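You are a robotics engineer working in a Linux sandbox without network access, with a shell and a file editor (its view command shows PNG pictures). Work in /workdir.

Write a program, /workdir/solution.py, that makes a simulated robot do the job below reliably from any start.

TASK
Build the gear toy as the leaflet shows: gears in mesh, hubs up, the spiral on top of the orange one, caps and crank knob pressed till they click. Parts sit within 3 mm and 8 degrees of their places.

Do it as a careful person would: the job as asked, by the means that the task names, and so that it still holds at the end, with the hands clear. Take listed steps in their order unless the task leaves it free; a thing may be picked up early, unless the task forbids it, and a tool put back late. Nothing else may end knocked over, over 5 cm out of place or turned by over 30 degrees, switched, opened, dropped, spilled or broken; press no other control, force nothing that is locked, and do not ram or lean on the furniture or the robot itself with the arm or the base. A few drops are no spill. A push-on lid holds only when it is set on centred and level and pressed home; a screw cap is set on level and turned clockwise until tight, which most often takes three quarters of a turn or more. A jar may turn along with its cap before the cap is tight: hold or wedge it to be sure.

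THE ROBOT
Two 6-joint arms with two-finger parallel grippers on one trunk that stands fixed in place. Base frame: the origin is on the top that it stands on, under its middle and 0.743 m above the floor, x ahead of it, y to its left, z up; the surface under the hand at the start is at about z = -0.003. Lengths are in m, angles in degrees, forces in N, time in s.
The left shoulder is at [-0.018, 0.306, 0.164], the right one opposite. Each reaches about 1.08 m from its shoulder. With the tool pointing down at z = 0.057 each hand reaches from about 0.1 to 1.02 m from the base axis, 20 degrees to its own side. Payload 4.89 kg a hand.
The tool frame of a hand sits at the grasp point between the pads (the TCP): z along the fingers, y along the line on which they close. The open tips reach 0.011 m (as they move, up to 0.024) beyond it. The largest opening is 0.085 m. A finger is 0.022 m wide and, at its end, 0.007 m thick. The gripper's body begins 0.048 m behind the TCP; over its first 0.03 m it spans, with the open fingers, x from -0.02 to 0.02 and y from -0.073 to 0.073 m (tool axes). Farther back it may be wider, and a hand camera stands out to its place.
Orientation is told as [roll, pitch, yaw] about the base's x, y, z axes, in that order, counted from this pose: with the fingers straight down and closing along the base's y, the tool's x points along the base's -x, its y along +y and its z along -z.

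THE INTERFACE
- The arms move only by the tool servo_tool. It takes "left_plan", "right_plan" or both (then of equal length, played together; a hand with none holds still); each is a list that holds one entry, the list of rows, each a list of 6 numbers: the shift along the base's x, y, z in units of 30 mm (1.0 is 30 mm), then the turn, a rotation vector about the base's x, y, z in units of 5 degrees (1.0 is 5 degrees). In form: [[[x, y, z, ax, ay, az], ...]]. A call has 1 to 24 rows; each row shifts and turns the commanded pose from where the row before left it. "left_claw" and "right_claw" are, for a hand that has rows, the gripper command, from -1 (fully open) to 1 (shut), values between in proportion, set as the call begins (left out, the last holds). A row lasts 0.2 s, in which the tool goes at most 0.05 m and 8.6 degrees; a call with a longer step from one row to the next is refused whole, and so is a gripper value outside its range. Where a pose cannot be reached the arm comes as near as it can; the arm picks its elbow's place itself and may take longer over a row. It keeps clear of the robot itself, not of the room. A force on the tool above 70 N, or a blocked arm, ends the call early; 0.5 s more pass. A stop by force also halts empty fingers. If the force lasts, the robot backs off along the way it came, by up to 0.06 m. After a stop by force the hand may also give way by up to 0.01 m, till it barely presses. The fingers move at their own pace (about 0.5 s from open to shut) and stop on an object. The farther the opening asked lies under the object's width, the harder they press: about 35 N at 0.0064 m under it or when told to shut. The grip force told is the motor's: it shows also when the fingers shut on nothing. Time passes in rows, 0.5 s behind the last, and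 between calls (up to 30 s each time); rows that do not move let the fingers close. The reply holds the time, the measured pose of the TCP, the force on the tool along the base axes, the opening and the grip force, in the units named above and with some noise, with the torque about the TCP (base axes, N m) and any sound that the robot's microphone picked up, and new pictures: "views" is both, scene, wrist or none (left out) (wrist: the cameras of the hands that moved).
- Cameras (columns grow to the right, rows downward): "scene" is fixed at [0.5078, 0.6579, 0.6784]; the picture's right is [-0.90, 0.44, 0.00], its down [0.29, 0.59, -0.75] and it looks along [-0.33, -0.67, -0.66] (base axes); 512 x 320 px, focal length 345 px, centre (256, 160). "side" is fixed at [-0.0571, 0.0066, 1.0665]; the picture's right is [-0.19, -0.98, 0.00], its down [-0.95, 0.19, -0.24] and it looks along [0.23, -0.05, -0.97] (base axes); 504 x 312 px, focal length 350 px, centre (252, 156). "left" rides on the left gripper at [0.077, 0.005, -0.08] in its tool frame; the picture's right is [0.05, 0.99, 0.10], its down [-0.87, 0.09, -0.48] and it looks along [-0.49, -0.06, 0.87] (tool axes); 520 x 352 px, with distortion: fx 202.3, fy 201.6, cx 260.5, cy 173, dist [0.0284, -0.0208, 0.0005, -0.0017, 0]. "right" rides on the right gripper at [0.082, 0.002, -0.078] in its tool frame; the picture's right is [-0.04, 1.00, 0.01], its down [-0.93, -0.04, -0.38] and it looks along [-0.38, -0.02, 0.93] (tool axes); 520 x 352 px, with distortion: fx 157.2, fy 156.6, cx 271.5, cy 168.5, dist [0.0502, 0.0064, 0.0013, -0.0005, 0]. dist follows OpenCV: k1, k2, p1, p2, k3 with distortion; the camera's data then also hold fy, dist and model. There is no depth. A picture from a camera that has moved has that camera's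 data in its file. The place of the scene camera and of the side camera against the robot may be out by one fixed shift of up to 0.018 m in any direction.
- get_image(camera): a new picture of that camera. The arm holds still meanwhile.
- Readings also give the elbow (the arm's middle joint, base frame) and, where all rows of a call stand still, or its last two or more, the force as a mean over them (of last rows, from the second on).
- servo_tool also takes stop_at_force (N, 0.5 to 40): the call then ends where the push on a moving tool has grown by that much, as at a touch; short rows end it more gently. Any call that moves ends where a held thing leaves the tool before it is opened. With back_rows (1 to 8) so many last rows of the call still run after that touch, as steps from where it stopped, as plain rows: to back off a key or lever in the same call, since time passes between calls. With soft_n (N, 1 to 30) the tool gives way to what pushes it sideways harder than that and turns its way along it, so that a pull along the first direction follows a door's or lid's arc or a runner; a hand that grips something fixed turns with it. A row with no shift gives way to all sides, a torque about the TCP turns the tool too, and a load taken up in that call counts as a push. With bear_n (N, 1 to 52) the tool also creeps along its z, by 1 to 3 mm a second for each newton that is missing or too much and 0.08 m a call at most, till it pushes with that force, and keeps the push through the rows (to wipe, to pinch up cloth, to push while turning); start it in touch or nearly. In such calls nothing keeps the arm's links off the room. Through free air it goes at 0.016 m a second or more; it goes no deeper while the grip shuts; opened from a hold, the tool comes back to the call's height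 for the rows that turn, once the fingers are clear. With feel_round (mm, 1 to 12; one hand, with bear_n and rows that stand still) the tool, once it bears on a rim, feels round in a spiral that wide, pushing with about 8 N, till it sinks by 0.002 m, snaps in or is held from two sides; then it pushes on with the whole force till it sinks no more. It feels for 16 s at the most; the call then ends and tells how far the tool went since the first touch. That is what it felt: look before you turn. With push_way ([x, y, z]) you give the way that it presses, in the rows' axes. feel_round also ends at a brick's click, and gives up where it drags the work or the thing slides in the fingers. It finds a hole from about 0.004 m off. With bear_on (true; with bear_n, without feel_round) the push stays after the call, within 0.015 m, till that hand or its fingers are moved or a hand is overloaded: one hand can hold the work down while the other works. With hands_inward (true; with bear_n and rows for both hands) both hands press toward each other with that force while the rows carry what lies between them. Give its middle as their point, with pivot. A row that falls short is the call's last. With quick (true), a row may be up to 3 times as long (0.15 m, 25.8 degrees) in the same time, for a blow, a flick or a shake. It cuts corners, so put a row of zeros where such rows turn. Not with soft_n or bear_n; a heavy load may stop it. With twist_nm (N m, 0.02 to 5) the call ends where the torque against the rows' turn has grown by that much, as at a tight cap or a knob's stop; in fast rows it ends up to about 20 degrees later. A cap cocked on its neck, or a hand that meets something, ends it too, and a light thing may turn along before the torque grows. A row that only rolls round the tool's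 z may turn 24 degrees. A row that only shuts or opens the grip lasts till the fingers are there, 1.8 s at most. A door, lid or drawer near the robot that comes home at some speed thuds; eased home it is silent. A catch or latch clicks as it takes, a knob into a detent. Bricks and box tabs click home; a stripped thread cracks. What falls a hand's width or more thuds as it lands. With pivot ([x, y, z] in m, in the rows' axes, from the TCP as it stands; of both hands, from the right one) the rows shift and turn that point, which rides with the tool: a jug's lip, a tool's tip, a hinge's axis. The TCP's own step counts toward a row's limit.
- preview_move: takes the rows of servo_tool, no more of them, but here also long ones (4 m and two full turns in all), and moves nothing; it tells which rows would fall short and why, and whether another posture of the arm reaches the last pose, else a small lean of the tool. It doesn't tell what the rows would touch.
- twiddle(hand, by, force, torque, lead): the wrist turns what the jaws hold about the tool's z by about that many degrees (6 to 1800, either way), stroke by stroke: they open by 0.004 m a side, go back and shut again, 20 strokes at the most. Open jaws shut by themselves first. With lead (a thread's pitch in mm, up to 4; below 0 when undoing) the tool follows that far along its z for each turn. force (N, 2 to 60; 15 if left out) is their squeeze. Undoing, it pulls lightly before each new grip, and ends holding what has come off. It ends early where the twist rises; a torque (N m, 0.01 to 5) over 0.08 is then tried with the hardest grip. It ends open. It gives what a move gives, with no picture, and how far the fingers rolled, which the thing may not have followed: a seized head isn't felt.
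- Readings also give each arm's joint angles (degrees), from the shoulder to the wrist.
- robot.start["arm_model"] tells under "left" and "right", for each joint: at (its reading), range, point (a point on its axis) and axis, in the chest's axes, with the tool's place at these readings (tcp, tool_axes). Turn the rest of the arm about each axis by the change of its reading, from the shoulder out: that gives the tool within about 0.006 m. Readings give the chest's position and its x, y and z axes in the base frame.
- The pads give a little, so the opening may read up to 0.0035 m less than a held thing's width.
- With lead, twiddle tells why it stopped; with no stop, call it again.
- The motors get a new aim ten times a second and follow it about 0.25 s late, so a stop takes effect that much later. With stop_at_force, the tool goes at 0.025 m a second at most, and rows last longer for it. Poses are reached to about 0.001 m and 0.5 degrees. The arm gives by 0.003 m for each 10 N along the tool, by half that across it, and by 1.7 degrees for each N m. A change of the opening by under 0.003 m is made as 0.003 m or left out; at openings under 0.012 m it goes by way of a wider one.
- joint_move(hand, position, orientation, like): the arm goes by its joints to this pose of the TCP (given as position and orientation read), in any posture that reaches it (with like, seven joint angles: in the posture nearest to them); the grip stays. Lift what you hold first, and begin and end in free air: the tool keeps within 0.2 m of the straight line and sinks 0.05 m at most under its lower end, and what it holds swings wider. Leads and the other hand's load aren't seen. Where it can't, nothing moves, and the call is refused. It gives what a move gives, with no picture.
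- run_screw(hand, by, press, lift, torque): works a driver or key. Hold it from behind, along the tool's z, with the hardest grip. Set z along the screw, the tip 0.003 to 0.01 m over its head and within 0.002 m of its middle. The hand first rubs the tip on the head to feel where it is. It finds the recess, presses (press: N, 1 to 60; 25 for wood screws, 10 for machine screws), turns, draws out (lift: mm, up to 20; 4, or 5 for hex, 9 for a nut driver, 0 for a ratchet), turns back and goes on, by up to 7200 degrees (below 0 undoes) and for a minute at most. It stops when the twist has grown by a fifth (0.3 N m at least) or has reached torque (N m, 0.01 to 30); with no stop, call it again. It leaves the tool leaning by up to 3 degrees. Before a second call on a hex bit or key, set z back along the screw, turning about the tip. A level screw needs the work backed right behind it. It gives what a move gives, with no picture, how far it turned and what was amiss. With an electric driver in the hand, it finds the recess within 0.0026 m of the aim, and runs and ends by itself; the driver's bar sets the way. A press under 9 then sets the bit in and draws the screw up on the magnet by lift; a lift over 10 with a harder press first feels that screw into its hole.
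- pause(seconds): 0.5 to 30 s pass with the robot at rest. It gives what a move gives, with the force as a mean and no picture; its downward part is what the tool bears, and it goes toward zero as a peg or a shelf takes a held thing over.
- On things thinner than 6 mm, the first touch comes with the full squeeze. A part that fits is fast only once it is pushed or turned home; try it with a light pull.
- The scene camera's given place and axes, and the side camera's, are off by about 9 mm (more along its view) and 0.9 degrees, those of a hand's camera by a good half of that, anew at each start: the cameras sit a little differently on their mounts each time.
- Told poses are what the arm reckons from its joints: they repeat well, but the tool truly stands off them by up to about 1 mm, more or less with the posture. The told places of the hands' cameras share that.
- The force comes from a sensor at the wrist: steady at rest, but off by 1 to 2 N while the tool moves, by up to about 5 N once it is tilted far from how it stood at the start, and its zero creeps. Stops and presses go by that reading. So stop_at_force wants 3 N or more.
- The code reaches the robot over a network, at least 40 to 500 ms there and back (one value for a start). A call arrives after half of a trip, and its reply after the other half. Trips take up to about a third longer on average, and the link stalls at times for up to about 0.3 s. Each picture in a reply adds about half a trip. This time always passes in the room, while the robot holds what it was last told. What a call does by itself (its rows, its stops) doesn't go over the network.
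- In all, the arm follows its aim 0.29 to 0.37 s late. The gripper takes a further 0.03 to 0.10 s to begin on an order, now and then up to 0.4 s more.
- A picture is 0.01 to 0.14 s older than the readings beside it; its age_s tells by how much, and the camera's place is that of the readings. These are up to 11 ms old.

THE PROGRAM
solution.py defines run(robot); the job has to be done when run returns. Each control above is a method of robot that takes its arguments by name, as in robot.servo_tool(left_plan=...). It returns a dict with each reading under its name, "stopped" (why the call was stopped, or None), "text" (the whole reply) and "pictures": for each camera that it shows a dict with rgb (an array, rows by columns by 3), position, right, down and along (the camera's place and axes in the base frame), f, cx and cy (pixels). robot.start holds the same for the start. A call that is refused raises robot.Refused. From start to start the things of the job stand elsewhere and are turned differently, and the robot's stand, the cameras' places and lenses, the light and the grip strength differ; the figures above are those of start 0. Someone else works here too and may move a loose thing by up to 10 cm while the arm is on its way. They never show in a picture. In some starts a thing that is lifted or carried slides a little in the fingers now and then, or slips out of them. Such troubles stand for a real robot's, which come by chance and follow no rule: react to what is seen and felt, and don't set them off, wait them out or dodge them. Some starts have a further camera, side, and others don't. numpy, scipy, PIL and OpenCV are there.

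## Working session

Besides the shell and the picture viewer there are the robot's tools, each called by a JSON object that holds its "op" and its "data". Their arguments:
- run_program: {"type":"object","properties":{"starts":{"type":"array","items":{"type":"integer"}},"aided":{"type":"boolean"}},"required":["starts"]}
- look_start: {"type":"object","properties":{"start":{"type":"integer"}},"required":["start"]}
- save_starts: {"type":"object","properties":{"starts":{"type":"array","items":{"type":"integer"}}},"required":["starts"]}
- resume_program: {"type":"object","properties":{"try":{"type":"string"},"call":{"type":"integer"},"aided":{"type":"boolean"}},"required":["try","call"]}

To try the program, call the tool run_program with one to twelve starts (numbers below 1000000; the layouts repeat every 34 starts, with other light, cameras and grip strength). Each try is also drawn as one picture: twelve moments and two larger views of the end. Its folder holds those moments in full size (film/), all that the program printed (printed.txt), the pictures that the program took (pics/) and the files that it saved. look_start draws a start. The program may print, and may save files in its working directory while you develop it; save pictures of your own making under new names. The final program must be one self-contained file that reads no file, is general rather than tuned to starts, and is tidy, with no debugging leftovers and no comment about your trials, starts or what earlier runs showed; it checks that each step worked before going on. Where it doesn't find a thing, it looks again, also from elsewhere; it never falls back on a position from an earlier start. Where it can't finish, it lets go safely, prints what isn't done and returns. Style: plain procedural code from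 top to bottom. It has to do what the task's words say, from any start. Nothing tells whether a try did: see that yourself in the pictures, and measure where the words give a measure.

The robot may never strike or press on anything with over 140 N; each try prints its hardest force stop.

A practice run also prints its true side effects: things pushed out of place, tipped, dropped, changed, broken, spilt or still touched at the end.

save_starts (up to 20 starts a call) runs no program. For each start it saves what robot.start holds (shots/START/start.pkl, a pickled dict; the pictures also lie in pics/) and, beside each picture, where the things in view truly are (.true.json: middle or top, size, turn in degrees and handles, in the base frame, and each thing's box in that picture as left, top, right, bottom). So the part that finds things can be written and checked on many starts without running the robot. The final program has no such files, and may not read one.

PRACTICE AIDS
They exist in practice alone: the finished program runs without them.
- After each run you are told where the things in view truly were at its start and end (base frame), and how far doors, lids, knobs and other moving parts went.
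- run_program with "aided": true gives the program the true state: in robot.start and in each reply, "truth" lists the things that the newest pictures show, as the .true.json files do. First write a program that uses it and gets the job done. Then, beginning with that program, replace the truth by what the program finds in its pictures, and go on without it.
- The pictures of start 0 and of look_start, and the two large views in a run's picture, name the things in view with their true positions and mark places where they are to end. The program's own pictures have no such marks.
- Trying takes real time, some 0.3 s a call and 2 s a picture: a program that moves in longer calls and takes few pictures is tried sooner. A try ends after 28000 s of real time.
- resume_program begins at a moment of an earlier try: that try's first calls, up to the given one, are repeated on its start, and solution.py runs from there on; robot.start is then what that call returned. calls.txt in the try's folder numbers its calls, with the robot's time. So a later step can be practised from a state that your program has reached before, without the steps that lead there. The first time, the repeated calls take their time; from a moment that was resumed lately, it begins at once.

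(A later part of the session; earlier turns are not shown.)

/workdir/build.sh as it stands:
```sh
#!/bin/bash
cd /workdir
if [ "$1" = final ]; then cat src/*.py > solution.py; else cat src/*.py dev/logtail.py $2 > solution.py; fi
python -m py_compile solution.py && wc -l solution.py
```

```bash
cd /workdir; ./build.sh dev; cat dev/off.py dev/t15.py dev/t17.py dev/t19.py dev/ed.py; cd dev; (time python t17.py 024_start20 024_start22) 2>&1 | tail -30
```

```text
1767 solution.py
import sys,glob,time,os
from common import *
for f in sorted(glob.glob('/workdir/src/*.py')): exec(compile(open(f).read(),f,'exec'))
def mkjob():
    return SimpleNamespace(robot=None, barred={h:[] for h in MIRROR}, clicked=False, held=None, surveys=0, calibrated=False, pose={}, width={}, table=-0.005, scale=0.97, board=None, leaflet=None, block=None, parts=[], random=np.random.default_rng(0),mount={h:np.eye(4) for h in MIRROR},greys={h:[] for h in MIRROR},wall=shifted(y=UNSEEN_WALL_Y))
def survey_views(job,s):
    S=pickle.load(open(sorted(glob.glob(f'/workdir/runs/*_start{s}/survey.pkl'))[-1],'rb'));V=[]
    for r in S[1:]:
        note(job,r)
        for h in r['pictures']: V.append(view_from(job,h))
    return V
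def tr(s,name): return [t for t in truth(s) if name in t['name']]
def u8(rgb): return (rgb*150).clip(0,255).astype(np.uint8)
def overlay(job,v,lines,pose,size=400,w=None):
    F=inverse(camera_of(job,v))@pose@np.diag([job.scale]*3+[1])
    U=np.concatenate([pixels_of(v,carried(F,trace(v,F,l)[0])) for l in lines]);Uc=np.clip(U,0,[520,352])
    c=np.round((Uc.max(0)+Uc.min(0))/2);w=w or int(np.ptp(Uc,axis=0).max()*.7+8)*2;z=size/w
    im=cv2.resize(cv2.getRectSubPix(u8(v.rgb+.15*(1-v.open[...,None])*np.float32([0,0,1])),(w,w),tuple(c+.5)),(size,size),interpolation=cv2.INTER_CUBIC)
    for q in U: cv2.circle(im,tuple(((q-c-.5)*z+size/2-.5).round().astype(int)),0,(0,255,255))
    return im
WALLS={0:(-.602,-5.6),3:(-.547,-.5),5:(-.606,5.1),8:(-.59,.2),10:(-.574,6),13:(-.538,2),16:(-.523,2.5),17:(-.637,-.7),27:(-.689,4.1),31:(-.56,2.6)}
def truth_job(s):
    job=mkjob();L=tr(s,'leaflet')[0];B=tr(s,'board')[0];z=job.table=L['foot_top_z'][0];job.scale=B['size'][0]/BOARD[0]
    job.leaflet=SimpleNamespace(pose=shifted(*L['centre'][:2],z)@turned(z=L['yaw'])@shifted(y=-L['size'][1]/2),width=L['size'][0])
    job.board=shifted(*B['centre'][:2],z+BOARD[2]*job.scale)@turned(z=B['yaw']);y,a=WALLS.get(s%34,(min(-.53,L['centre'][1]-.63),0));job.wall=shifted(.32,y)@turned(z=a)
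    job.parts=parts_list();caps=tr(s,'cap')
    for p in job.parts:
        t=(caps[p.axle:p.axle+1] if p.kind=='cap' else tr(s,p.kind))
        if not t: continue
        t=t[0];p.pose=shifted(*t['centre'][:2],z)@turned(z=t['yaw'])
        if p.kind=='knob': p.pose=p.pose@shifted(-.013*job.scale,0,KNOB_RADIUS*job.scale)@turned(y=90)
    for h in MIRROR: job.pose[h]=arm_shape(h,PARK_JOINTS)[0];job.width[h]=.03
    return job
def load_log(run):
    d=f'/workdir/runs/{run}/log.pkl';VV,F=pickle.load(open(d,'rb'))
    class Lazy:
        def __len__(s): return len(VV)
        def __getitem__(s,k):
            v=SimpleNamespace(**VV[k]);v.raw=v.rgb if v.rgb.ndim==3 else cv2.imdecode(v.rgb,1);v.rgb=np.float32(v.raw*v.gain);v.open=np.float32(np.unpackbits(v.open).reshape(v.raw.shape[:2]));v.smooth=cv2.GaussianBlur(v.rgb,(0,0),.8);return v
    return Lazy(),F
def job_of(state): return SimpleNamespace(**pickle.loads(state))
from off import *
import collections
np.set_printoptions(precision=1,suppress=True,linewidth=200)
MM=np.array([1e3]*3+[1]*3)
for run in sys.argv[1:]:
    V,F=load_log(run);out=collections.defaultdict(list);P=None
    for k in range(len(V)):
        v=V[k];job=job_of(v.state)
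        if job.held is None or job.held.hand!=v.hand: P=None;continue
        if 'pick' in v.who: P=job.held.pose
        v.past_fingers=np.float32(~silhouette(job, v, [carried(v.tool, hull) for hull in finger_hulls(job.width[v.hand])]))
        job.held.pose=P;kind=job.held.part.kind
        try: measure_in_hand(job,v)
        except Setback as e: print(run,k,e)
        d=difference(v.tool@P,v.tool@job.held.pose)*MM;P=job.held.pose
        T=[t for t in v.truth if kind in t['name']]
        if not T: continue
        t_=tiers(job,kind);Q=v.tool@P
        c=carried(Q,UP[None]*(t_[0][1]+t_[-1][2])/2)[0];t=min(T,key=lambda t:length(t['centre']-c));e=(c-t['centre'])*1e3
        a=wrapped(heading(Q[:,0])-t['yaw'],{'red':360,'disc':180}.get(kind,360/TEETH.get(kind,3600)))
        out[kind].append(np.r_[length(e),a])
        if length(e)>1.8 or length(d[:3])>1.5 or length(d[3:])>2.5: print(run,k,kind,'moved',d,'err',e,round(a,1),t['tilt'])
    print(run[4:],' '.join('%s %.1f %.0f..%.0f'%(kind,np.max(o,0)[0],np.min(o,0)[1],np.max(o,0)[1]) for kind,o in out.items()))
# replay find_parts on the first survey and find_near on every pick view
from off import *
np.set_printoptions(precision=2,suppress=True,linewidth=220)
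def err(job,kind,P,T):
    T=[t for t in T if kind in t['name']]
    if not T: return -1,0
    t_=tiers(job,kind);c=carried(P,UP[None]*(t_[0][1]+t_[-1][2])/2)[0];t=min(T,key=lambda t:length(t['centre']-c))
    per={'red':360,'disc':180,'cap':1e-3,'knob':360}.get(kind) or 360/TEETH[kind]
    return length((c-t['centre'])[:2])*1e3,wrapped(heading(P[:,2 if kind=='knob' else 0])-t['yaw'],per)
for run in sys.argv[1:]:
    V,F=load_log(run);n=next(k for k in range(len(V)) if 'pick' in V[k].who);job=job_of(V[n].state);vs=[V[k] for k in range(n)];T=sum([v.truth for v in vs],[])
    found=find_parts(job,vs)
    print(run,'survey',' '.join('%s %.1f/%.1f/%.0f'%(p.kind[:3],p.score,*err(job,p.kind,p.pose,T)) if p.pose is not None else p.kind+' NONE' for p in job.parts))
    print('   false',sorted([(round(float(s),2),k) for s,k,P in found if k!='block' and err(job,k,P,T)[0]>8])[::-1][:4],'block',[round(float(s),2) for s,k,P in found if k=='block'])
    o=[]
    for k in range(n,len(V)):
        v=V[k]
        if v.who[-2]=='pick' and V[k-1].who[-2]!='pick':
            job=job_of(v.state);p=next(p for p in job.parts if not p.done);find_near(job,v,p);r=fit(job,[v],contours_of(p.kind),p.pose,ON_TABLE)
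            o.append('%s %.2f/%.1f/%.0f'%(p.kind[:3],r.quality,*err(job,p.kind,r.pose,v.truth)))
    print('   near',' '.join(o))
from off import *
np.set_printoptions(precision=2,suppress=True,linewidth=200)
MM=np.array([1e3]*3+[1]*3)
M=lambda m:[difference(np.eye(4),x)*MM for x in m.values()]
V,F=load_log('024_start6')
for k in range(8): print(k,F[k]['who'],*M(F[k]['result'].mounts),round(F[k]['result'].scale,3),F[k]['result'].pose[:3,3]*1e3)
f=F[7];job=job_of(f['state']);vs=[V[k] for k in f['views']]
for reaches in ((5,3,2,1.5),(10,6,4,3,2,1.5)):
    r=fit(job,vs,toy_contours(job),f['pose'],f['spreads'],reaches);print(reaches,*M(r.mounts),r.quality,r.inner_quality)
    j=changed(job,mount=r.mounts,scale=r.scale)
    print([round(float(fit(j,[v],toy_contours(job),r.pose,np.zeros(6),[1.5]).inner_quality),2) for v in vs])
def sub(p,a,b):
    p=p if p.startswith('/') else '/workdir/src/'+p;s=open(p).read();assert a in s,(p,a);open(p,'w').write(s.replace(a,b))
def put(p,name,new):
    "replace a top-level function"
    import re
    p=p if p.startswith('/') else '/workdir/src/'+p;s=open(p).read();a=s.index('def '+name+'(');m=re.search(r'\n\n\n(?=\S)',s[a:]);b=a+m.start() if m else len(s)
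    new=new.strip('\n')
    open(p,'w').write((s[:a]+new+s[b:] if new else s[:a]+s[b+3:]).rstrip('\n')+'\n')
024_start20 survey red 1.1/1.8/0 yel 1.3/0.8/1 blu 0.5/2.9/-0 ora 0.9/2.4/-1 gre 0.9/1.9/0 dis 0.8/0.8/-2 cap 1.8/0.5/-0 cap 1.8/2.2/0 cap 1.8/2.2/0 cap 1.5/1.0/-0 cap 1.5/1.8/0 kno 0.6/1.1/-2
   false [(0.26, 'yellow'), (0.23, 'cap'), (0.22, 'cap'), (0.2, 'knob')] block [0.71, 0.29, 0.12]
   near red 0.54/1.2/0 red 0.50/0.9/1 red 0.49/1.0/1 yel 0.58/1.6/1 blu 0.50/1.2/0 ora 0.49/1.6/-0 gre 0.43/1.1/1 dis 0.77/0.6/-1 cap 0.77/0.7/0 cap 0.87/0.9/-0 cap 0.92/0.7/0 cap 0.61/1.3/0 cap 0.69/1.4/0 kno 0.78/0.9/-0
024_start22 survey red 1.1/1.5/-0 yel 1.5/1.1/0 blu 1.2/1.0/0 ora 1.1/0.7/0 gre 1.1/1.5/-1 dis 1.1/1.4/1 cap 2.2/0.1/-0 cap 2.1/1.1/-0 cap 2.0/0.9/0 cap 1.9/1.3/-0 cap 1.9/0.9/-0 kno 1.4/0.8/-0
   false [(0.46, 'knob'), (0.4, 'knob'), (0.23, 'yellow'), (0.22, 'yellow')] block [1.08, 0.33, 0.1]
   near red 0.53/0.6/0 yel 0.60/0.5/-0 yel 0.37/-1.0/0 yel 0.38/-1.0/0 yel 0.41/-1.0/0 yel 0.42/-1.0/0 yel 0.36/2.5/0

real	0m25.136s
user	0m24.908s
sys	0m0.472s
```

{"op": "run_program", "data": {"starts": [2,27,28,29,30,32,20,31], "aided": true}}

```text
start 2: the program ran to its end; ended at 758 s after 378 calls; force stops 0; side effects: none; picture: runs/025_start2/film.png
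truly, at the start (base frame, m): gear board middle [0.335, 0.027, 0.023], turned -91.0 degrees; red gear middle [0.183, 0.329, 0.004], turned 79.0 degrees; yellow gear middle [0.254, -0.198, 0.004], turned -65.0 degrees; blue gear middle [0.405, -0.22, 0.004], turned -158.0 degrees; orange gear middle [0.322, 0.405, 0.004], turned 147.0 degrees; green gear middle [0.348, 0.251, 0.004], turned 106.0 degrees; spiral disc middle [0.135, -0.257, -0.002], turned 137.0 degrees; axle cap middle [0.146, 0.152, 0.001], turned -129.0 degrees; axle cap middle [0.455, 0.26, 0.001], turned -81.0 degrees; axle cap middle [0.224, -0.02, 0.001], turned 27.0 degrees; axle cap middle [0.447, 0.162, 0.001], turned -74.0 degrees; axle cap middle [0.107, -0.072, 0.001], turned -91.0 degrees; crank knob middle [0.331, -0.41, 0.002], turned -16.0 degrees; gear toy leaflet middle [0.606, 0.116, 0.119], turned -89.0 degrees
truly, at the end (base frame, m): gear board middle [0.336, 0.026, 0.023], turned -91.0 degrees; red gear middle [0.331, 0.113, 0.023], turned -91.0 degrees; yellow gear middle [0.368, 0.048, 0.023], turned 19.0 degrees; blue gear middle [0.318, 0.007, 0.023], turned -117.0 degrees; orange gear middle [0.355, -0.04, 0.023], turned 58.0 degrees; green gear middle [0.319, -0.074, 0.023], turned -11.0 degrees; spiral disc middle [0.355, -0.04, 0.038], turned 88.0 degrees; axle cap middle [0.331, 0.112, 0.042], turned -117.0 degrees; axle cap middle [0.367, 0.048, 0.042], turned -106.0 degrees; axle cap middle [0.317, 0.007, 0.042], turned 57.0 degrees; axle cap middle [0.355, -0.039, 0.051], turned -108.0 degrees; axle cap middle [0.319, -0.074, 0.042], turned -131.0 degrees; crank knob middle [0.331, 0.08, 0.036], turned -110.0 degrees
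detour END 758s cpu 86 views 97

start 27: the program ran to its end; ended at 929 s after 438 calls; force stops 0; side effects: none; picture: runs/025_start27/film.png
truly, at the start (base frame, m): gear board middle [0.329, -0.075, 0.023], turned -106.0 degrees; red gear middle [0.154, 0.261, 0.005], turned -167.0 degrees; yellow gear middle [0.468, 0.319, 0.005], turned -11.0 degrees; blue gear middle [0.455, 0.215, 0.005], turned 119.0 degrees; orange gear middle [0.202, -0.388, 0.005], turned 62.0 degrees; green gear middle [0.403, -0.343, 0.005], turned -168.0 degrees; spiral disc middle [0.386, -0.494, 0.0], turned 41.0 degrees; axle cap middle [0.272, 0.158, 0.003], turned -60.0 degrees; axle cap middle [0.465, -0.062, 0.003], turned 89.0 degrees; axle cap middle [0.146, -0.256, 0.003], turned 52.0 degrees; axle cap middle [0.254, -0.257, 0.003], turned 78.0 degrees; axle cap middle [0.525, -0.342, 0.003], turned -170.0 degrees; crank knob middle [0.174, -0.082, 0.003], turned 157.0 degrees; gear toy leaflet middle [0.607, -0.063, 0.131], turned -86.0 degrees
truly, at the end (base frame, m): gear board middle [0.33, -0.077, 0.023], turned -107.0 degrees; red gear middle [0.348, 0.003, 0.024], turned -106.0 degrees; yellow gear middle [0.365, -0.066, 0.024], turned -107.0 degrees; blue gear middle [0.309, -0.09, 0.024], turned 71.0 degrees; orange gear middle [0.33, -0.142, 0.024], turned 175.0 degrees; green gear middle [0.29, -0.164, 0.024], turned -144.0 degrees; spiral disc middle [0.331, -0.141, 0.038], turned 73.0 degrees; axle cap middle [0.289, -0.164, 0.042], turned -90.0 degrees; axle cap middle [0.308, -0.089, 0.042], turned 110.0 degrees; axle cap middle [0.364, -0.065, 0.042], turned 37.0 degrees; axle cap middle [0.348, 0.004, 0.042], turned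 103.0 degrees; axle cap middle [0.331, -0.141, 0.05], turned -176.0 degrees; crank knob middle [0.34, -0.026, 0.036], turned -130.0 degrees
364 green is not where it was; detour END 929s cpu 93 views 115

start 28: the program ran to its end; ended at 640 s after 362 calls; force stops 0; side effects: none; picture: runs/025_start28/film.png
truly, at the start (base frame, m): gear board middle [0.207, 0.0, 0.022], turned -93.0 degrees; red gear middle [0.121, 0.272, 0.004], turned -43.0 degrees; yellow gear middle [0.26, 0.21, 0.004], turned -137.0 degrees; blue gear middle [0.219, -0.215, 0.004], turned 98.0 degrees; orange gear middle [0.37, -0.087, 0.004], turned 12.0 degrees; green gear middle [0.048, -0.115, 0.004], turned 17.0 degrees; spiral disc middle [0.227, -0.366, -0.002], turned -101.0 degrees; axle cap middle [0.387, 0.35, 0.001], turned -114.0 degrees; axle cap middle [0.296, -0.216, 0.001], turned 158.0 degrees; axle cap middle [0.324, 0.034, 0.001], turned 129.0 degrees; axle cap middle [0.238, 0.406, 0.001], turned -17.0 degrees; axle cap middle [0.111, -0.234, 0.001], turned 165.0 degrees; crank knob middle [0.249, -0.29, 0.002], turned 33.0 degrees; gear toy leaflet middle [0.51, 0.054, 0.122], turned -87.0 degrees
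truly, at the end (base frame, m): gear board middle [0.21, 0.001, 0.022], turned -93.0 degrees; red gear middle [0.208, 0.083, 0.022], turned -93.0 degrees; yellow gear middle [0.24, 0.02, 0.022], turned -164.0 degrees; blue gear middle [0.191, -0.017, 0.022], turned 129.0 degrees; orange gear middle [0.226, -0.062, 0.022], turned 101.0 degrees; green gear middle [0.19, -0.094, 0.022], turned -12.0 degrees; spiral disc middle [0.225, -0.062, 0.036], turned -121.0 degrees; axle cap middle [0.191, -0.017, 0.04], turned -179.0 degrees; axle cap middle [0.225, -0.062, 0.049], turned -174.0 degrees; axle cap middle [0.208, 0.083, 0.04], turned 122.0 degrees; axle cap middle [0.19, -0.094, 0.04], turned -97.0 degrees; axle cap middle [0.24, 0.02, 0.04], turned 170.0 degrees; crank knob middle [0.207, 0.053, 0.035], turned -125.0 degrees
180 ! slid yellow [-1. -0. -2.] 0; 340 ! slid disc [ 0. -0. -5.] 0; 340 ! off disc [-1.  0. -4.] 0 0; 345 ! off disc [-2. -3. -4.] 0 0; press knob END 640s cpu 69 views 94

start 29: the program ran to its end; ended at 700 s after 385 calls; force stops 0; side effects: none; picture: runs/025_start29/film.png
truly, at the start (base frame, m): gear board middle [0.309, 0.036, 0.028], turned -90.0 degrees; red gear middle [0.09, 0.196, 0.01], turned -83.0 degrees; yellow gear middle [0.297, 0.291, 0.01], turned -175.0 degrees; blue gear middle [0.39, -0.322, 0.01], turned 64.0 degrees; orange gear middle [0.423, 0.079, 0.01], turned -64.0 degrees; green gear middle [0.245, -0.266, 0.01], turned -82.0 degrees; spiral disc middle [0.094, -0.191, 0.004], turned 84.0 degrees; axle cap middle [0.178, 0.1, 0.007], turned 151.0 degrees; axle cap middle [0.133, 0.06, 0.007], turned 141.0 degrees; axle cap middle [0.304, -0.206, 0.007], turned 28.0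 degrees; axle cap middle [0.323, -0.158, 0.007], turned -89.0 degrees; axle cap middle [0.36, 0.223, 0.007], turned 51.0 degrees; crank knob middle [0.084, -0.101, 0.008], turned 21.0 degrees; gear toy leaflet middle [0.602, 0.034, 0.132], turned -87.0 degrees
truly, at the end (base frame, m): gear board middle [0.311, 0.036, 0.028], turned -90.0 degrees; red gear middle [0.305, 0.119, 0.029], turned -90.0 degrees; yellow gear middle [0.341, 0.057, 0.029], turned 129.0 degrees; blue gear middle [0.293, 0.018, 0.029], turned 107.0 degrees; orange gear middle [0.329, -0.027, 0.029], turned -122.0 degrees; green gear middle [0.295, -0.06, 0.029], turned -162.0 degrees; spiral disc middle [0.329, -0.026, 0.043], turned 88.0 degrees; axle cap middle [0.296, -0.06, 0.047], turned 150.0 degrees; axle cap middle [0.293, 0.018, 0.047], turned 117.0 degrees; axle cap middle [0.341, 0.057, 0.047], turned 51.0 degrees; axle cap middle [0.305, 0.12, 0.047], turned -63.0 degrees; axle cap middle [0.33, -0.026, 0.055], turned 73.0 degrees; crank knob middle [0.305, 0.088, 0.041], turned -121.0 degrees
368 ! off disc [ 0. -1. -0.] 0 3 END 700s cpu 72 views 94

start 30: the program ran to its end; ended at 1082 s after 535 calls; force stops 1, the hardest at 70 N; side effects: none; picture: runs/025_start30/film.png
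truly, at the start (base frame, m): gear board middle [0.295, 0.03, 0.02], turned -84.0 degrees; red gear middle [0.421, -0.208, 0.001], turned -160.0 degrees; yellow gear middle [0.138, 0.034, 0.001], turned -100.0 degrees; blue gear middle [0.167, 0.278, 0.001], turned 86.0 degrees; orange gear middle [0.321, 0.274, 0.001], turned -104.0 degrees; green gear middle [0.307, 0.432, 0.001], turned -69.0 degrees; spiral disc middle [0.197, -0.279, -0.005], turned -27.0 degrees; axle cap middle [0.393, 0.111, -0.002], turned -67.0 degrees; axle cap middle [0.437, 0.159, -0.002], turned -71.0 degrees; axle cap middle [0.31, -0.153, -0.002], turned 156.0 degrees; axle cap middle [0.449, 0.09, -0.002], turned -179.0 degrees; axle cap middle [0.12, 0.159, -0.002], turned 40.0 degrees; crank knob middle [0.385, -0.277, -0.001], turned 161.0 degrees; gear toy leaflet middle [0.593, 0.034, 0.127], turned -84.0 degrees
truly, at the end (base frame, m): gear board middle [0.296, 0.03, 0.02], turned -84.0 degrees; red gear middle [0.281, 0.116, 0.021], turned -83.0 degrees; yellow gear middle [0.325, 0.055, 0.021], turned -120.0 degrees; blue gear middle [0.28, 0.009, 0.021], turned 94.0 degrees; orange gear middle [0.323, -0.033, 0.021], turned -117.0 degrees; green gear middle [0.291, -0.072, 0.021], turned -92.0 degrees; spiral disc middle [0.323, -0.033, 0.036], turned -82.0 degrees; axle cap middle [0.279, 0.009, 0.04], turned -112.0 degrees; axle cap middle [0.281, 0.116, 0.04], turned -99.0 degrees; axle cap middle [0.325, 0.056, 0.04], turned 111.0 degrees; axle cap middle [0.323, -0.033, 0.049], turned 141.0 degrees; axle cap middle [0.291, -0.072, 0.04], turned 51.0 degrees; crank knob middle [0.285, 0.084, 0.034], turned -101.0 degrees
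275 ! off blue [-1.  0. -2.] 0 2; 280 ! off blue [ 0. -1. -3.] 0 2; 882 knob does not find its hole; press knob END 1082s cpu 86 views 115

start 32: the program ran to its end; ended at 662 s after 369 calls; force stops 0; side effects: none; picture: runs/025_start32/film.png
truly, at the start (base frame, m): gear board middle [0.3, 0.027, 0.024], turned -87.0 degrees; red gear middle [0.149, 0.278, 0.005], turned 91.0 degrees; yellow gear middle [0.144, -0.181, 0.005], turned 133.0 degrees; blue gear middle [0.34, -0.216, 0.005], turned -24.0 degrees; orange gear middle [0.384, 0.39, 0.005], turned -35.0 degrees; green gear middle [0.409, 0.282, 0.005], turned 104.0 degrees; spiral disc middle [0.131, -0.309, 0.0], turned 157.0 degrees; axle cap middle [0.254, 0.209, 0.003], turned -40.0 degrees; axle cap middle [0.297, 0.276, 0.003], turned -78.0 degrees; axle cap middle [0.449, -0.024, 0.003], turned -140.0 degrees; axle cap middle [0.404, -0.3, 0.003], turned 27.0 degrees; axle cap middle [0.139, 0.111, 0.003], turned 78.0 degrees; crank knob middle [0.14, 0.05, 0.004], turned 58.0 degrees; gear toy leaflet middle [0.603, 0.068, 0.124], turned -85.0 degrees
truly, at the end (base frame, m): gear board middle [0.301, 0.027, 0.024], turned -87.0 degrees; red gear middle [0.29, 0.113, 0.025], turned -87.0 degrees; yellow gear middle [0.331, 0.051, 0.025], turned -88.0 degrees; blue gear middle [0.284, 0.006, 0.025], turned 1.0 degrees; orange gear middle [0.324, -0.037, 0.025], turned -121.0 degrees; green gear middle [0.291, -0.074, 0.025], turned -4.0 degrees; spiral disc middle [0.325, -0.037, 0.04], turned 97.0 degrees; axle cap middle [0.324, -0.037, 0.053], turned -22.0 degrees; axle cap middle [0.283, 0.007, 0.044], turned -119.0 degrees; axle cap middle [0.331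, 0.051, 0.044], turned -137.0 degrees; axle cap middle [0.29, 0.113, 0.044], turned 81.0 degrees; axle cap middle [0.291, -0.074, 0.044], turned 82.0 degrees; crank knob middle [0.292, 0.081, 0.038], turned -112.0 degrees
147 ! slid red [-1. -0.  2.] 0; 194 ! slid yellow [ 2. -1. -0.] 0; 520 ! slid cap [-1.  1. -4.] 1; 520 ! off cap [-1. -0. -4.] 0 1; 524 ! off cap [ -0.  -0. -19.] 0 0; press cap of orange; press knob END 662s cpu 71 views 94

start 20: the program ran to its end; ended at 659 s after 356 calls; force stops 0; side effects: none; picture: runs/025_start20/film.png
truly, at the start (base frame, m): gear board middle [0.312, 0.094, 0.024], turned -86.0 degrees; red gear middle [0.191, 0.324, 0.006], turned 83.0 degrees; yellow gear middle [0.13, 0.099, 0.006], turned -24.0 degrees; blue gear middle [0.43, -0.271, 0.006], turned -66.0 degrees; orange gear middle [0.376, 0.497, 0.006], turned -50.0 degrees; green gear middle [0.37, 0.406, 0.006], turned 72.0 degrees; spiral disc middle [0.38, -0.096, 0.0], turned 67.0 degrees; axle cap middle [0.313, 0.513, 0.003], turned 63.0 degrees; axle cap middle [0.395, 0.335, 0.003], turned 74.0 degrees; axle cap middle [0.308, 0.277, 0.003], turned -2.0 degrees; axle cap middle [0.317, -0.092, 0.003], turned -77.0 degrees; axle cap middle [0.424, 0.112, 0.003], turned 96.0 degrees; crank knob middle [0.174, -0.215, 0.004], turned 115.0 degrees; gear toy leaflet middle [0.602, 0.117, 0.128], turned -86.0 degrees
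truly, at the end (base frame, m): gear board middle [0.315, 0.093, 0.024], turned -86.0 degrees; red gear middle [0.303, 0.177, 0.025], turned -85.0 degrees; yellow gear middle [0.344, 0.116, 0.025], turned -13.0 degrees; blue gear middle [0.298, 0.073, 0.025], turned -22.0 degrees; orange gear middle [0.339, 0.03, 0.025], turned -118.0 degrees; green gear middle [0.306, -0.007, 0.025], turned -65.0 degrees; spiral disc middle [0.339, 0.031, 0.039], turned 92.0 degrees; axle cap middle [0.307, -0.006, 0.043], turned -35.0 degrees; axle cap middle [0.303, 0.177, 0.043], turned 41.0 degrees; axle cap middle [0.298, 0.073, 0.043], turned 2.0 degrees; axle cap middle [0.344, 0.116, 0.043], turned -33.0 degrees; axle cap middle [0.339, 0.03, 0.052], turned 68.0 degrees; crank knob middle [0.306, 0.145, 0.038], turned -126.0 degrees
156 ! slid red [-2. -1.  0.] 0; 195 ! off yellow [-1.  2. -0.] 0 0 END 659s cpu 72 views 94

start 31: the program ran to its end; ended at 648 s after 384 calls; force stops 0; side effects: none; picture: runs/025_start31/film.png
truly, at the start (base frame, m): gear board middle [0.293, -0.007, 0.022], turned -91.0 degrees; red gear middle [0.073, 0.246, 0.004], turned 122.0 degrees; yellow gear middle [0.147, -0.185, 0.004], turned 89.0 degrees; blue gear middle [0.419, 0.143, 0.004], turned -157.0 degrees; orange gear middle [0.245, 0.28, 0.004], turned -63.0 degrees; green gear middle [0.455, -0.277, 0.004], turned 38.0 degrees; spiral disc middle [0.196, -0.323, -0.001], turned 45.0 degrees; axle cap middle [0.188, 0.1, 0.002], turned -31.0 degrees; axle cap middle [0.342, 0.431, 0.002], turned 179.0 degrees; axle cap middle [0.417, 0.06, 0.002], turned 31.0 degrees; axle cap middle [0.312, -0.197, 0.002], turned 94.0 degrees; axle cap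 middle [0.1, 0.05, 0.002], turned 70.0 degrees; crank knob middle [0.443, -0.011, 0.002], turned 37.0 degrees; gear toy leaflet middle [0.585, 0.039, 0.134], turned -89.0 degrees
truly, at the end (base frame, m): gear board middle [0.294, -0.007, 0.022], turned -91.0 degrees; red gear middle [0.29, 0.075, 0.023], turned -91.0 degrees; yellow gear middle [0.324, 0.014, 0.023], turned 161.0 degrees; blue gear middle [0.277, -0.025, 0.023], turned 177.0 degrees; orange gear middle [0.312, -0.068, 0.023], turned -169.0 degrees; green gear middle [0.279, -0.101, 0.023], turned 85.0 degrees; spiral disc middle [0.312, -0.069, 0.037], turned 91.0 degrees; axle cap middle [0.277, -0.025, 0.041], turned -75.0 degrees; axle cap middle [0.278, -0.101, 0.041], turned 101.0 degrees; axle cap middle [0.324, 0.014, 0.041], turned 16.0 degrees; axle cap middle [0.29, 0.075, 0.041], turned 130.0 degrees; axle cap middle [0.312, -0.068, 0.049], turned 43.0 degrees; crank knob middle [0.29, 0.044, 0.035], turned -88.0 degrees
detour; press knob END 648s cpu 78 views 97
```

```bash
cd /workdir; cat dev/tr.sh; W=200 dev/tr.sh 025_start30 600 720 | head -70
```

```text
#!/bin/bash
# tr.sh RUN t0 t1
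awk -v a=$2 -v b=$3 '{ if (match($0, /^ +(\.|[a-z_]+) [0-9]+s/)) { s=substr($0,RSTART,RLENGTH); n=split(s,p," "); t=p[n]+0 } if (t>=a && t<=b) print }' /workdir/runs/$1/trace.txt | sed "s/'stop_at_force'/saf/; s/, 'push_way': \[0, 0, -1\]//; s/; the commanded pose is now the measured one//; s/ (left hand)\| (right hand)//; s/the [a-z]* tool went since the first touch/went/; s/stopped in //; s/np.float64//g; s/  */ /g" | cut -c1-${W:-230}
 . 600s l {'bear_n': 14.9} [279.1 9.4 58.9] F [-3.2, 3.9, 16.3] w 0.0203 head pan, tilt: [4.3, 65.9] / heard: snap
 . 601s l [279.2 9.3 58.8] F [-0.8, 1.1, 2.8] w 0.0203 head pan, tilt: [4.3, 65.9]
 . 603s l [279.1 9.3 57.8] F [0.1, -0.2, 0.3] w 0.0264 head pan, tilt: [4.3, 65.9]
 . 605s l [278.9 9.6 112.4] F [0.5, 0.0, -0.2] w 0.0264 head pan, tilt: [4.3, 65.9]
 . 607s l {'views': 'wrist'} [279. 9.5 112.4] F [0.5, -0.1, -0.2] w 0.0264 head pan, tilt: [4.3, 65.9]
 fit#508 measure_toy v75 [-0.23 0.06 -0.03 0. 0. -0.06] q0.58 in0.53 
 fit#509 measure_toy v75 [ 0.05 0.01 -0.02 0. 0. -0. ] q0.61 in0.56 
 fit#510 check_seated v75 [ 0.02 -0.48 0.11 0. 0. 0.05] q0.83 in0.83 
 plan_transfer 607s (cpu 0.3) ('cap of orange', ('left', (0, 0), 3.2, -5.0, [322.1, -32.2, 41.3, -84.1, 0.0]))
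 . 611s l [448.7 90.2 97.6] F [0.1, -0.2, 0.0] w 0.0315 head pan, tilt: [4.3, 65.9]
 . 613s l {'views': 'wrist'} [448.6 90.1 97.7] F [0.3, -0.1, 0.0] w 0.0315 head pan, tilt: [4.3, 65.9]
 fit#513 measure_again v76 [ 0.01 -0. -0. 0. 0. -1.8 ] q0.96 in0.96 
 . 616s l {saf: 6} [448.2 89.6 42.8] F [0.2, 0.5, 0.1] w 0.0315 head pan, tilt: [4.3, 65.9]
 . 618s l {'views': 'wrist'} [448.3 89.5 42.8] F [0.4, 0.3, -0.1] w 0.0315 head pan, tilt: [4.3, 65.9]
 fit#514 measure_again v77 [-0.61 -0.05 -0.02 0. 0. -0.52] q0.70 in0.70 
 . 620s l {saf: 5} [447.9 89.1 17.7] F [0.2, -0.2, 0.2] w 0.0315 head pan, tilt: [4.3, 65.9]
 . 622s l [447.9 89.1 17.8] F [0.3, -0.1, 0.4] w 0.0207 head pan, tilt: [4.3, 65.9]
 . 624s l [447.7 89.4 97.4] F [0.6, -0.4, -0.1] w 0.0207 head pan, tilt: [4.3, 65.9]
 . 626s l {'views': 'wrist'} [447.9 89.3 97.4] F [0.6, -0.1, -0.2] w 0.0207 head pan, tilt: [4.3, 65.9]
 fit#515 measure_in_hand v78 [-0.14 -0.14 0. -0. 0. 0.11] q0.72 in0.72 
 fit#516 measure_in_hand v78 [ 0.05 -0.1 2.65 0.09 0.1 0.11] q0.76 in0.76 
 measure_in_hand 626s (cpu 0.1) err [-1.1 0.1 0.7] tilt 0 true 0
 . 629s l [322.9 -31.9 122.9] F [0.1, 0.2, 0.0] w 0.0207 head pan, tilt: [4.3, 65.9]
 carry_over 629s (cpu 0.1) (-40, 0)
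 . 631s l {'views': 'wrist'} [323.1 -31.8 122.9] F [0.4, 0.2, -0.1] w 0.0207 head pan, tilt: [4.3, 65.9]
 fit#520 measure_in_hand v79 [-0.14 -0.04 0. 0. -0. 0.07] q0.91 in0.91 
 fit#521 measure_in_hand v79 [-0.01 -0.07 2.86 0.07 -0. 0.03] q0.91 in0.91 
 measure_in_hand 631s (cpu 0.1) err [-0.2 0. 1.2] tilt 0 true 0
 fit#525 measure_toy v79 [-0.05 -0.07 0.13 0. 0. 0.01] q0.64 in0.57 
 fit#526 measure_toy v79 [0. 0. 0.05 0. 0. 0. ] q0.65 in0.58 
 . 634s l {saf: 6} [321.8 -32. 79.9] F [0.2, -0.1, 0.0] w 0.0207 head pan, tilt: [4.3, 65.9]
 . 635s l {'views': 'wrist'} [321.8 -32. 80. ] F [0.3, -0.1, 0.2] w 0.0207 head pan, tilt: [4.3, 65.9]
 fit#527 measure_in_hand v80 [ 0.15 -0.11 0. -0. 0. 0.07] q0.51 in0.51 
 fit#528 measure_in_hand v80 [ 0.06 -0.04 2.88 0.1 0.15 0.05] q0.49 in0.49 
 measure_in_hand 635s (cpu 0.1) err [-0.4 0.6 0.3] tilt 0 true 0
 fit#532 measure_toy v80 [ 0.09 -0.23 -0.16 0. 0. 0.01] q0.67 in0.63 
 fit#533 measure_toy v80 [ 0.01 0.02 -0.04 0. 0. 0.01] q0.67 in0.63 
 . 638s l {saf: 5} [321.8 -32.2 69.8] F [0.2, -0.3, 0.8] w 0.0207 head pan, tilt: [4.3, 65.9] / row 8: touch
 . 641s l {'bear_n': 10.2} [322.1 -32.3 69.4] F [-1.1, 1.3, 9.9] w 0.0207 head pan, tilt: [4.3, 65.9]
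 . 642s l {saf: 8} [322. -31.9 68.5] F [0.0, -0.3, 1.0] w 0.0207 head pan, tilt: [4.3, 65.9] / heard: snap / row 3: touch
 slip_onto_axle 642s (cpu 0.0) [-0.33 0.28 1.1 -0.28 -0.02 0.03]
 . 643s l [322. -31.9 68.5] F [-0.2, -0.2, 0.2] w 0.0207 head pan, tilt: [4.3, 65.9]
 . 645s l [322. -31.9 68.5] F [-0.2, 0.1, 0.1] w 0.0272 head pan, tilt: [4.3, 65.9]
 . 647s l [321.6 -31.8 123.6] F [-0.1, 0.1, -0.1] w 0.0272 head pan, tilt: [4.3, 65.9]
 . 649s l {'views': 'wrist'} [321.6 -31.8 123.5] F [0.0, 0.2, 0.0] w 0.0272 head pan, tilt: [4.3, 65.9]
 fit#534 measure_toy v81 [ 0.2 0.23 0.13 0. 0. -0.02] q0.64 in0.56 
 fit#535 measure_toy v81 [ 0. -0.01 0.05 0. 0. -0. ] q0.66 in0.58 
 fit#536 check_seated v81 [ 0.16 -0.06 0.11 0. 0. 0.21] q0.51 in0.51 
 plan_transfer 649s (cpu 0.1) ('cap of green', ('left', (-50, 0), 2.8, -5.0, [290.8, -71.1, 32.5, -84.1, 0.0]))
 . 654s l [120. 159. 96.9] F [0.6, -0.4, -0.1] w 0.0319 head pan, tilt: [4.3, 65.9]
 . 655s l {'views': 'wrist'} [120.2 158.8 97. ] F [0.7, -0.4, 0.1] w 0.0319 head pan, tilt: [4.3, 65.9]
 fit#539 measure_again v82 [ 0. 0. -0. 0. 0. -0.56] q0.92 in0.92 
 . 659s l {saf: 6} [120. 159. 42.] F [1.1, 0.2, 0.4] w 0.0319 head pan, tilt: [4.3, 65.9]
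 . 660s l {'views': 'wrist'} [120. 159. 42.2] F [1.0, 0.3, 0.4] w 0.0319 head pan, tilt: [4.3, 65.9]
 fit#540 measure_again v83 [-0.1 0.58 -0.01 0. 0. -1.49] q0.78 in0.78 
 . 662s l [119.9 159. 42.1] F [0.4, 0.4, 0.0] w 0.0319 head pan, tilt: [4.3, 65.9]
 . 664s l {saf: 5} [120.2 158.9 17.6] F [0.5, 0.1, -0.1] w 0.0319 head pan, tilt: [4.3, 65.9]
 . 666s l [120.2 158.9 17.6] F [0.0, 0.1, 0.6] w 0.0207 head pan, tilt: [4.3, 65.9]
 . 669s l [119.7 159.5 97. ] F [0.2, 0.4, -0.2] w 0.0207 head pan, tilt: [4.3, 65.9]
 . 670s l {'views': 'wrist'} [119.7 159.5 96.9] F [0.4, 0.4, -0.2] w 0.0207 head pan, tilt: [4.3, 65.9]
 fit#541 measure_in_hand v84 [ 0.3 -0.48 0. -0. 0. -0.03] q0.94 in0.94 
 fit#542 measure_in_hand v84 [ 0.01 -0.06 3.55 0.06 0.01 -0.03] q0.95 in0.95 
 measure_in_hand 670s (cpu 0.2) err [-0.4 0.7 0.1] tilt 0 true 0
 . 674s l [291.2 -72.1 113.9] F [-0.2, 0.0, -0.1] w 0.0207 head pan, tilt: [4.3, 65.9]
 carry_over 674s (cpu 0.1) (-39, 0)
 . 676s l {'views': 'wrist'} [291.1 -71.8 114. ] F [-0.3, 0.3, 0.0] w 0.0207 head pan, tilt: [4.3, 65.9]
 fit#546 measure_in_hand v85 [ 0.01 0.01 0. -0. 0. 0.04] q0.93 in0.93 
 fit#547 measure_in_hand v85 [ 0.03 -0.02 2.93 0.03 0.05 0.03] q0.93 in0.93 
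 measure_in_hand 676s (cpu 0.2) err [-0.1 0.3 0.2] tilt 0 true 0
 fit#551 measure_toy v85 [ 0.13 -0.36 -0.06 0. 0. 0.05] q0.61 in0.57 
```

```bash
cd /workdir; grep -n "touch_height" runs/025_start30/trace.txt | awk '{printf "%s ", $NF}'; echo; W=200 dev/tr.sh 025_start30 985 1090 | head -70
```

```text
59.1 59.0 59.1 58.9 59.3 59.0 59.1 59.0 59.3 58.9 59.3 59.2 58.9 59.2 58.9 59.0 58.8 59.1 62.3 61.8 
 . 996s r [ 303.7 -306.8 542.7] F [0.4, -0.3, 0.0] w 0.0196 head pan, tilt: [4.3, 65.9]
 . 1000s l [332.5 293.4 98. ] F [1.5, 1.5, -0.1] w 0.0276 head pan, tilt: [4.3, 65.9]
 . 1001s l {'views': 'wrist'} [332.4 293.4 98.1] F [1.5, 1.5, -0.1] w 0.0276 head pan, tilt: [4.3, 65.9]
 fit#611 measure_again v109 [ 0. 0. -0.01 -0. -0. -0. ] q0.77 in0.69 
 . 1005s l {saf: 6} [332.6 292.4 42.5] F [1.1, 1.2, -0.9] w 0.0276 head pan, tilt: [4.3, 65.9]
 . 1007s l {'views': 'wrist'} [332.5 292.3 42.6] F [0.9, 1.1, -0.8] w 0.0276 head pan, tilt: [4.3, 65.9]
 fit#612 measure_again v110 [-0.21 0.34 -0.02 -0. -0. -0.11] q0.85 in0.77 
 . 1008s l [331.5 292.3 42.5] F [0.9, 1.2, -0.9] w 0.0276 head pan, tilt: [4.3, 65.9]
 . 1011s l {saf: 5} [331.3 292. 17.1] F [1.2, 1.2, 0.0] w 0.0276 head pan, tilt: [4.3, 65.9]
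 . 1013s l [331.2 292. 17.1] F [1.1, 1.0, 0.0] w 0.0167 head pan, tilt: [4.3, 65.9]
 . 1015s l [330.9 292. 97.4] F [1.1, 1.3, -0.6] w 0.0167 head pan, tilt: [4.3, 65.9]
 . 1016s l {'views': 'wrist'} [331. 292. 97.3] F [1.0, 1.1, -0.7] w 0.0167 head pan, tilt: [4.3, 65.9]
 fit#613 measure_in_hand v111 [ 0.14 -0.19 0. 0. 0. 0.45] q0.74 in0.70 
 fit#614 measure_in_hand v111 [ 0.08 -0.11 2.41 0.14 -0.04 0.34] q0.72 in0.71 
 fit#615 measure_in_hand v111 [ 0.08 -0.12 4.87 0.09 -0.03 0.3 ] q0.72 in0.70 
 fit#616 measure_in_hand v111 [ 0.08 -0.15 7.48 0.07 -0.01 0.49] q0.70 in0.67 
 fit#617 measure_in_hand v111 [ 0.05 -0.14 8.28 0.03 -0. 0.8 ] q0.56 in0.52 
 measure_in_hand 1016s (cpu 0.1) err [0.3 0.1 0. ] tilt 90 true 90
 . 1022s l [276. 69.1 109.8] F [0.1, -0.6, -0.5] w 0.0167 head pan, tilt: [4.3, 65.9]
 carry_over 1022s (cpu 0.3) (57, -40)
 . 1023s l {'views': 'wrist'} [276. 69.3 109.7] F [0.0, -0.7, -0.2] w 0.0167 head pan, tilt: [4.3, 65.9]
 fit#618 measure_in_hand v112 [-0.3 0.21 0. -0. -0. 0.04] q0.68 in0.67 
 fit#619 measure_in_hand v112 [-0.17 0.16 2.72 0.08 -0.02 0.08] q0.70 in0.68 
 fit#620 measure_in_hand v112 [-0.12 0.04 2.52 0.02 -0.27 0.21] q0.31 in0.30 
 measure_in_hand 1023s (cpu 0.1) err [-0.1 0.1 -0.5] tilt 0 true 1
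 fit#623 measure_toy v112 [-0.51 -0.06 -0.17 0. 0. -0.09] q0.59 in0.59 
 fit#624 measure_toy v112 [ 0.04 0.06 -0.08 0. 0. 0.01] q0.60 in0.61 
 . 1026s l {saf: 6} [276. 69.7 67.3] F [-0.1, -1.0, 0.2] w 0.0167 head pan, tilt: [4.3, 65.9]
 . 1028s l {'views': 'wrist'} [276. 69.7 67.4] F [-0.3, -1.0, 0.4] w 0.0167 head pan, tilt: [4.3, 65.9]
 fit#625 measure_in_hand v113 [ 0.28 -0.17 0. 0. 0. -0.06] q0.63 in0.59 
 measure_in_hand 1028s (cpu 0.1) err [-0.8 -0.6 0.2] tilt 0 true 1
 fit#630 measure_toy v113 [ 0.4 -0.02 -0.05 0. 0. 0.01] q0.65 in0.67 
 fit#631 measure_toy v113 [ 0.01 0.03 -0.02 0. 0. 0.01] q0.65 in0.68 
 . 1030s l [276. 69.7 67.4] F [-0.2, -1.1, 0.3] w 0.0167 head pan, tilt: [4.3, 65.9]
 . 1031s l [275.8 64.7 67.6] F [-0.2, -0.8, 0.2] w 0.0167 head pan, tilt: [4.3, 65.9]
 . 1032s l [276.7 65. 67.7] F [-0.1, -0.7, 0.0] w 0.0167 head pan, tilt: [4.3, 65.9]
 . 1034s l [277. 63.9 66.4] F [-0.3, -1.0, 0.2] w 0.0167 head pan, tilt: [4.3, 65.9]
 . 1036s l {saf: 4} [276.8 63.8 62.4] F [-0.6, -1.0, 0.5] w 0.0167 head pan, tilt: [4.3, 65.9] / row 5: touch
 . 1038s l {'bear_n': 6.4} [276.8 63.6 62.3] F [-1.1, 0.5, 6.6] w 0.0167 head pan, tilt: [4.3, 65.9]
 touch_height 1038s (cpu 0.0) 62.3
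 . 1039s l [276.8 63.7 65.1] F [-0.4, -1.1, -0.5] w 0.0167 head pan, tilt: [4.3, 65.9]
 . 1041s l [275.4 69.1 67.1] F [-0.1, -0.7, -0.4] w 0.0167 head pan, tilt: [4.3, 65.9]
 . 1043s l {saf: 4} [275.4 69.6 62.3] F [-0.7, -0.7, 0.8] w 0.0167 head pan, tilt: [4.3, 65.9] / row 5: touch
 . 1045s l {'bear_n': 6.4} [275.4 69.5 61.8] F [-1.5, 0.8, 6.2] w 0.0167 head pan, tilt: [4.3, 65.9]
 touch_height 1045s (cpu 0.0) 61.8
 . 1050s l {'bear_n': 12.4, 'pivot': [0.009205683535519649, 0.014828792787885958, -0.04139954840063227]} [275.5 68.9 60.7] F [-2.1, 1.0, 12.9] w 0.0167 head pan, tilt: [4.3, 65.9]
 . 1052s l [275.6 69.2 61.3] F [-0.6, -0.8, 3.3] w 0.0167 head pan, tilt: [4.3, 65.9]
 . 1053s l [275.7 69.1 60.3] F [-0.9, -0.7, 0.0] w 0.0224 head pan, tilt: [4.3, 65.9]
 . 1056s l [275.3 69.8 114.7] F [-1.0, -0.1, -0.7] w 0.0224 head pan, tilt: [4.3, 65.9]
 . 1059s l [285.1 84. 109. ] F [0.0, 0.5, -0.2] w 0.0 head pan, tilt: [4.3, 65.9]
 . 1061s l {'views': 'wrist'} [285. 84. 108.9] F [-0.1, 0.4, -0.4] w 0.0 head pan, tilt: [4.3, 65.9]
 fit#632 measure_toy v114 [-0.1 -0.26 0.18 0. 0. -0.05] q0.53 in0.49 
 fit#633 measure_toy v114 [ 0.09 0. 0.06 0. 0. -0.02] q0.56 in0.52 
 . 1063s l [285.3 84.1 107.9] F [0.0, 0.1, 0.1] w 0.0 head pan, tilt: [4.3, 65.9]
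 . 1066s l {saf: 4} [285.2 83.7 85.7] F [0.1, -0.4, 1.5] w 0.0 head pan, tilt: [4.3, 65.9] / row 14: touch
 . 1068s l {'bear_n': 10.1} [285.3 83.3 84.3] F [-1.0, 0.1, 10.0] w 0.0 head pan, tilt: [4.3, 65.9]
 . 1071s l {'bear_n': 20.1} [285.7 82.7 83.4] F [-1.5, 0.2, 20.2] w 0.0 head pan, tilt: [4.3, 65.9]
 . 1073s l {'bear_n': 30.1} [285.9 83.5 82. ] F [-1.9, 0.6, 28.2] w 0.0 head pan, tilt: [4.3, 65.9]
 . 1075s l {'bear_n': 40.1} [286.4 83.2 80.9] F [-2.1, 0.8, 38.6] w 0.0 head pan, tilt: [4.3, 65.9]
 . 1076s l {'bear_n': 52.0} [285.2 83.6 78.1] F [-0.3, 0.4, 1.5] w 0.0 head pan, tilt: [4.3, 65.9] / heard: snap / stops so far: 1, the hardest at 70 N / row 2: the force on the tool passed its limit 
 . 1078s l [285. 83.3 133. ] F [0.5, 0.0, -0.5] w 0.0 head pan, tilt: [4.3, 65.9] / stops so far: 1, the hardest at 70 N
 press 1078s (cpu 0.4) None
 . 1082s l [304.1 306.7 542.6] F [0.6, -0.1, 0.0] w 0.0 head pan, tilt: [4.3, 65.9] / stops so far: 1, the hardest at 70 N
The gear toy is built.
```

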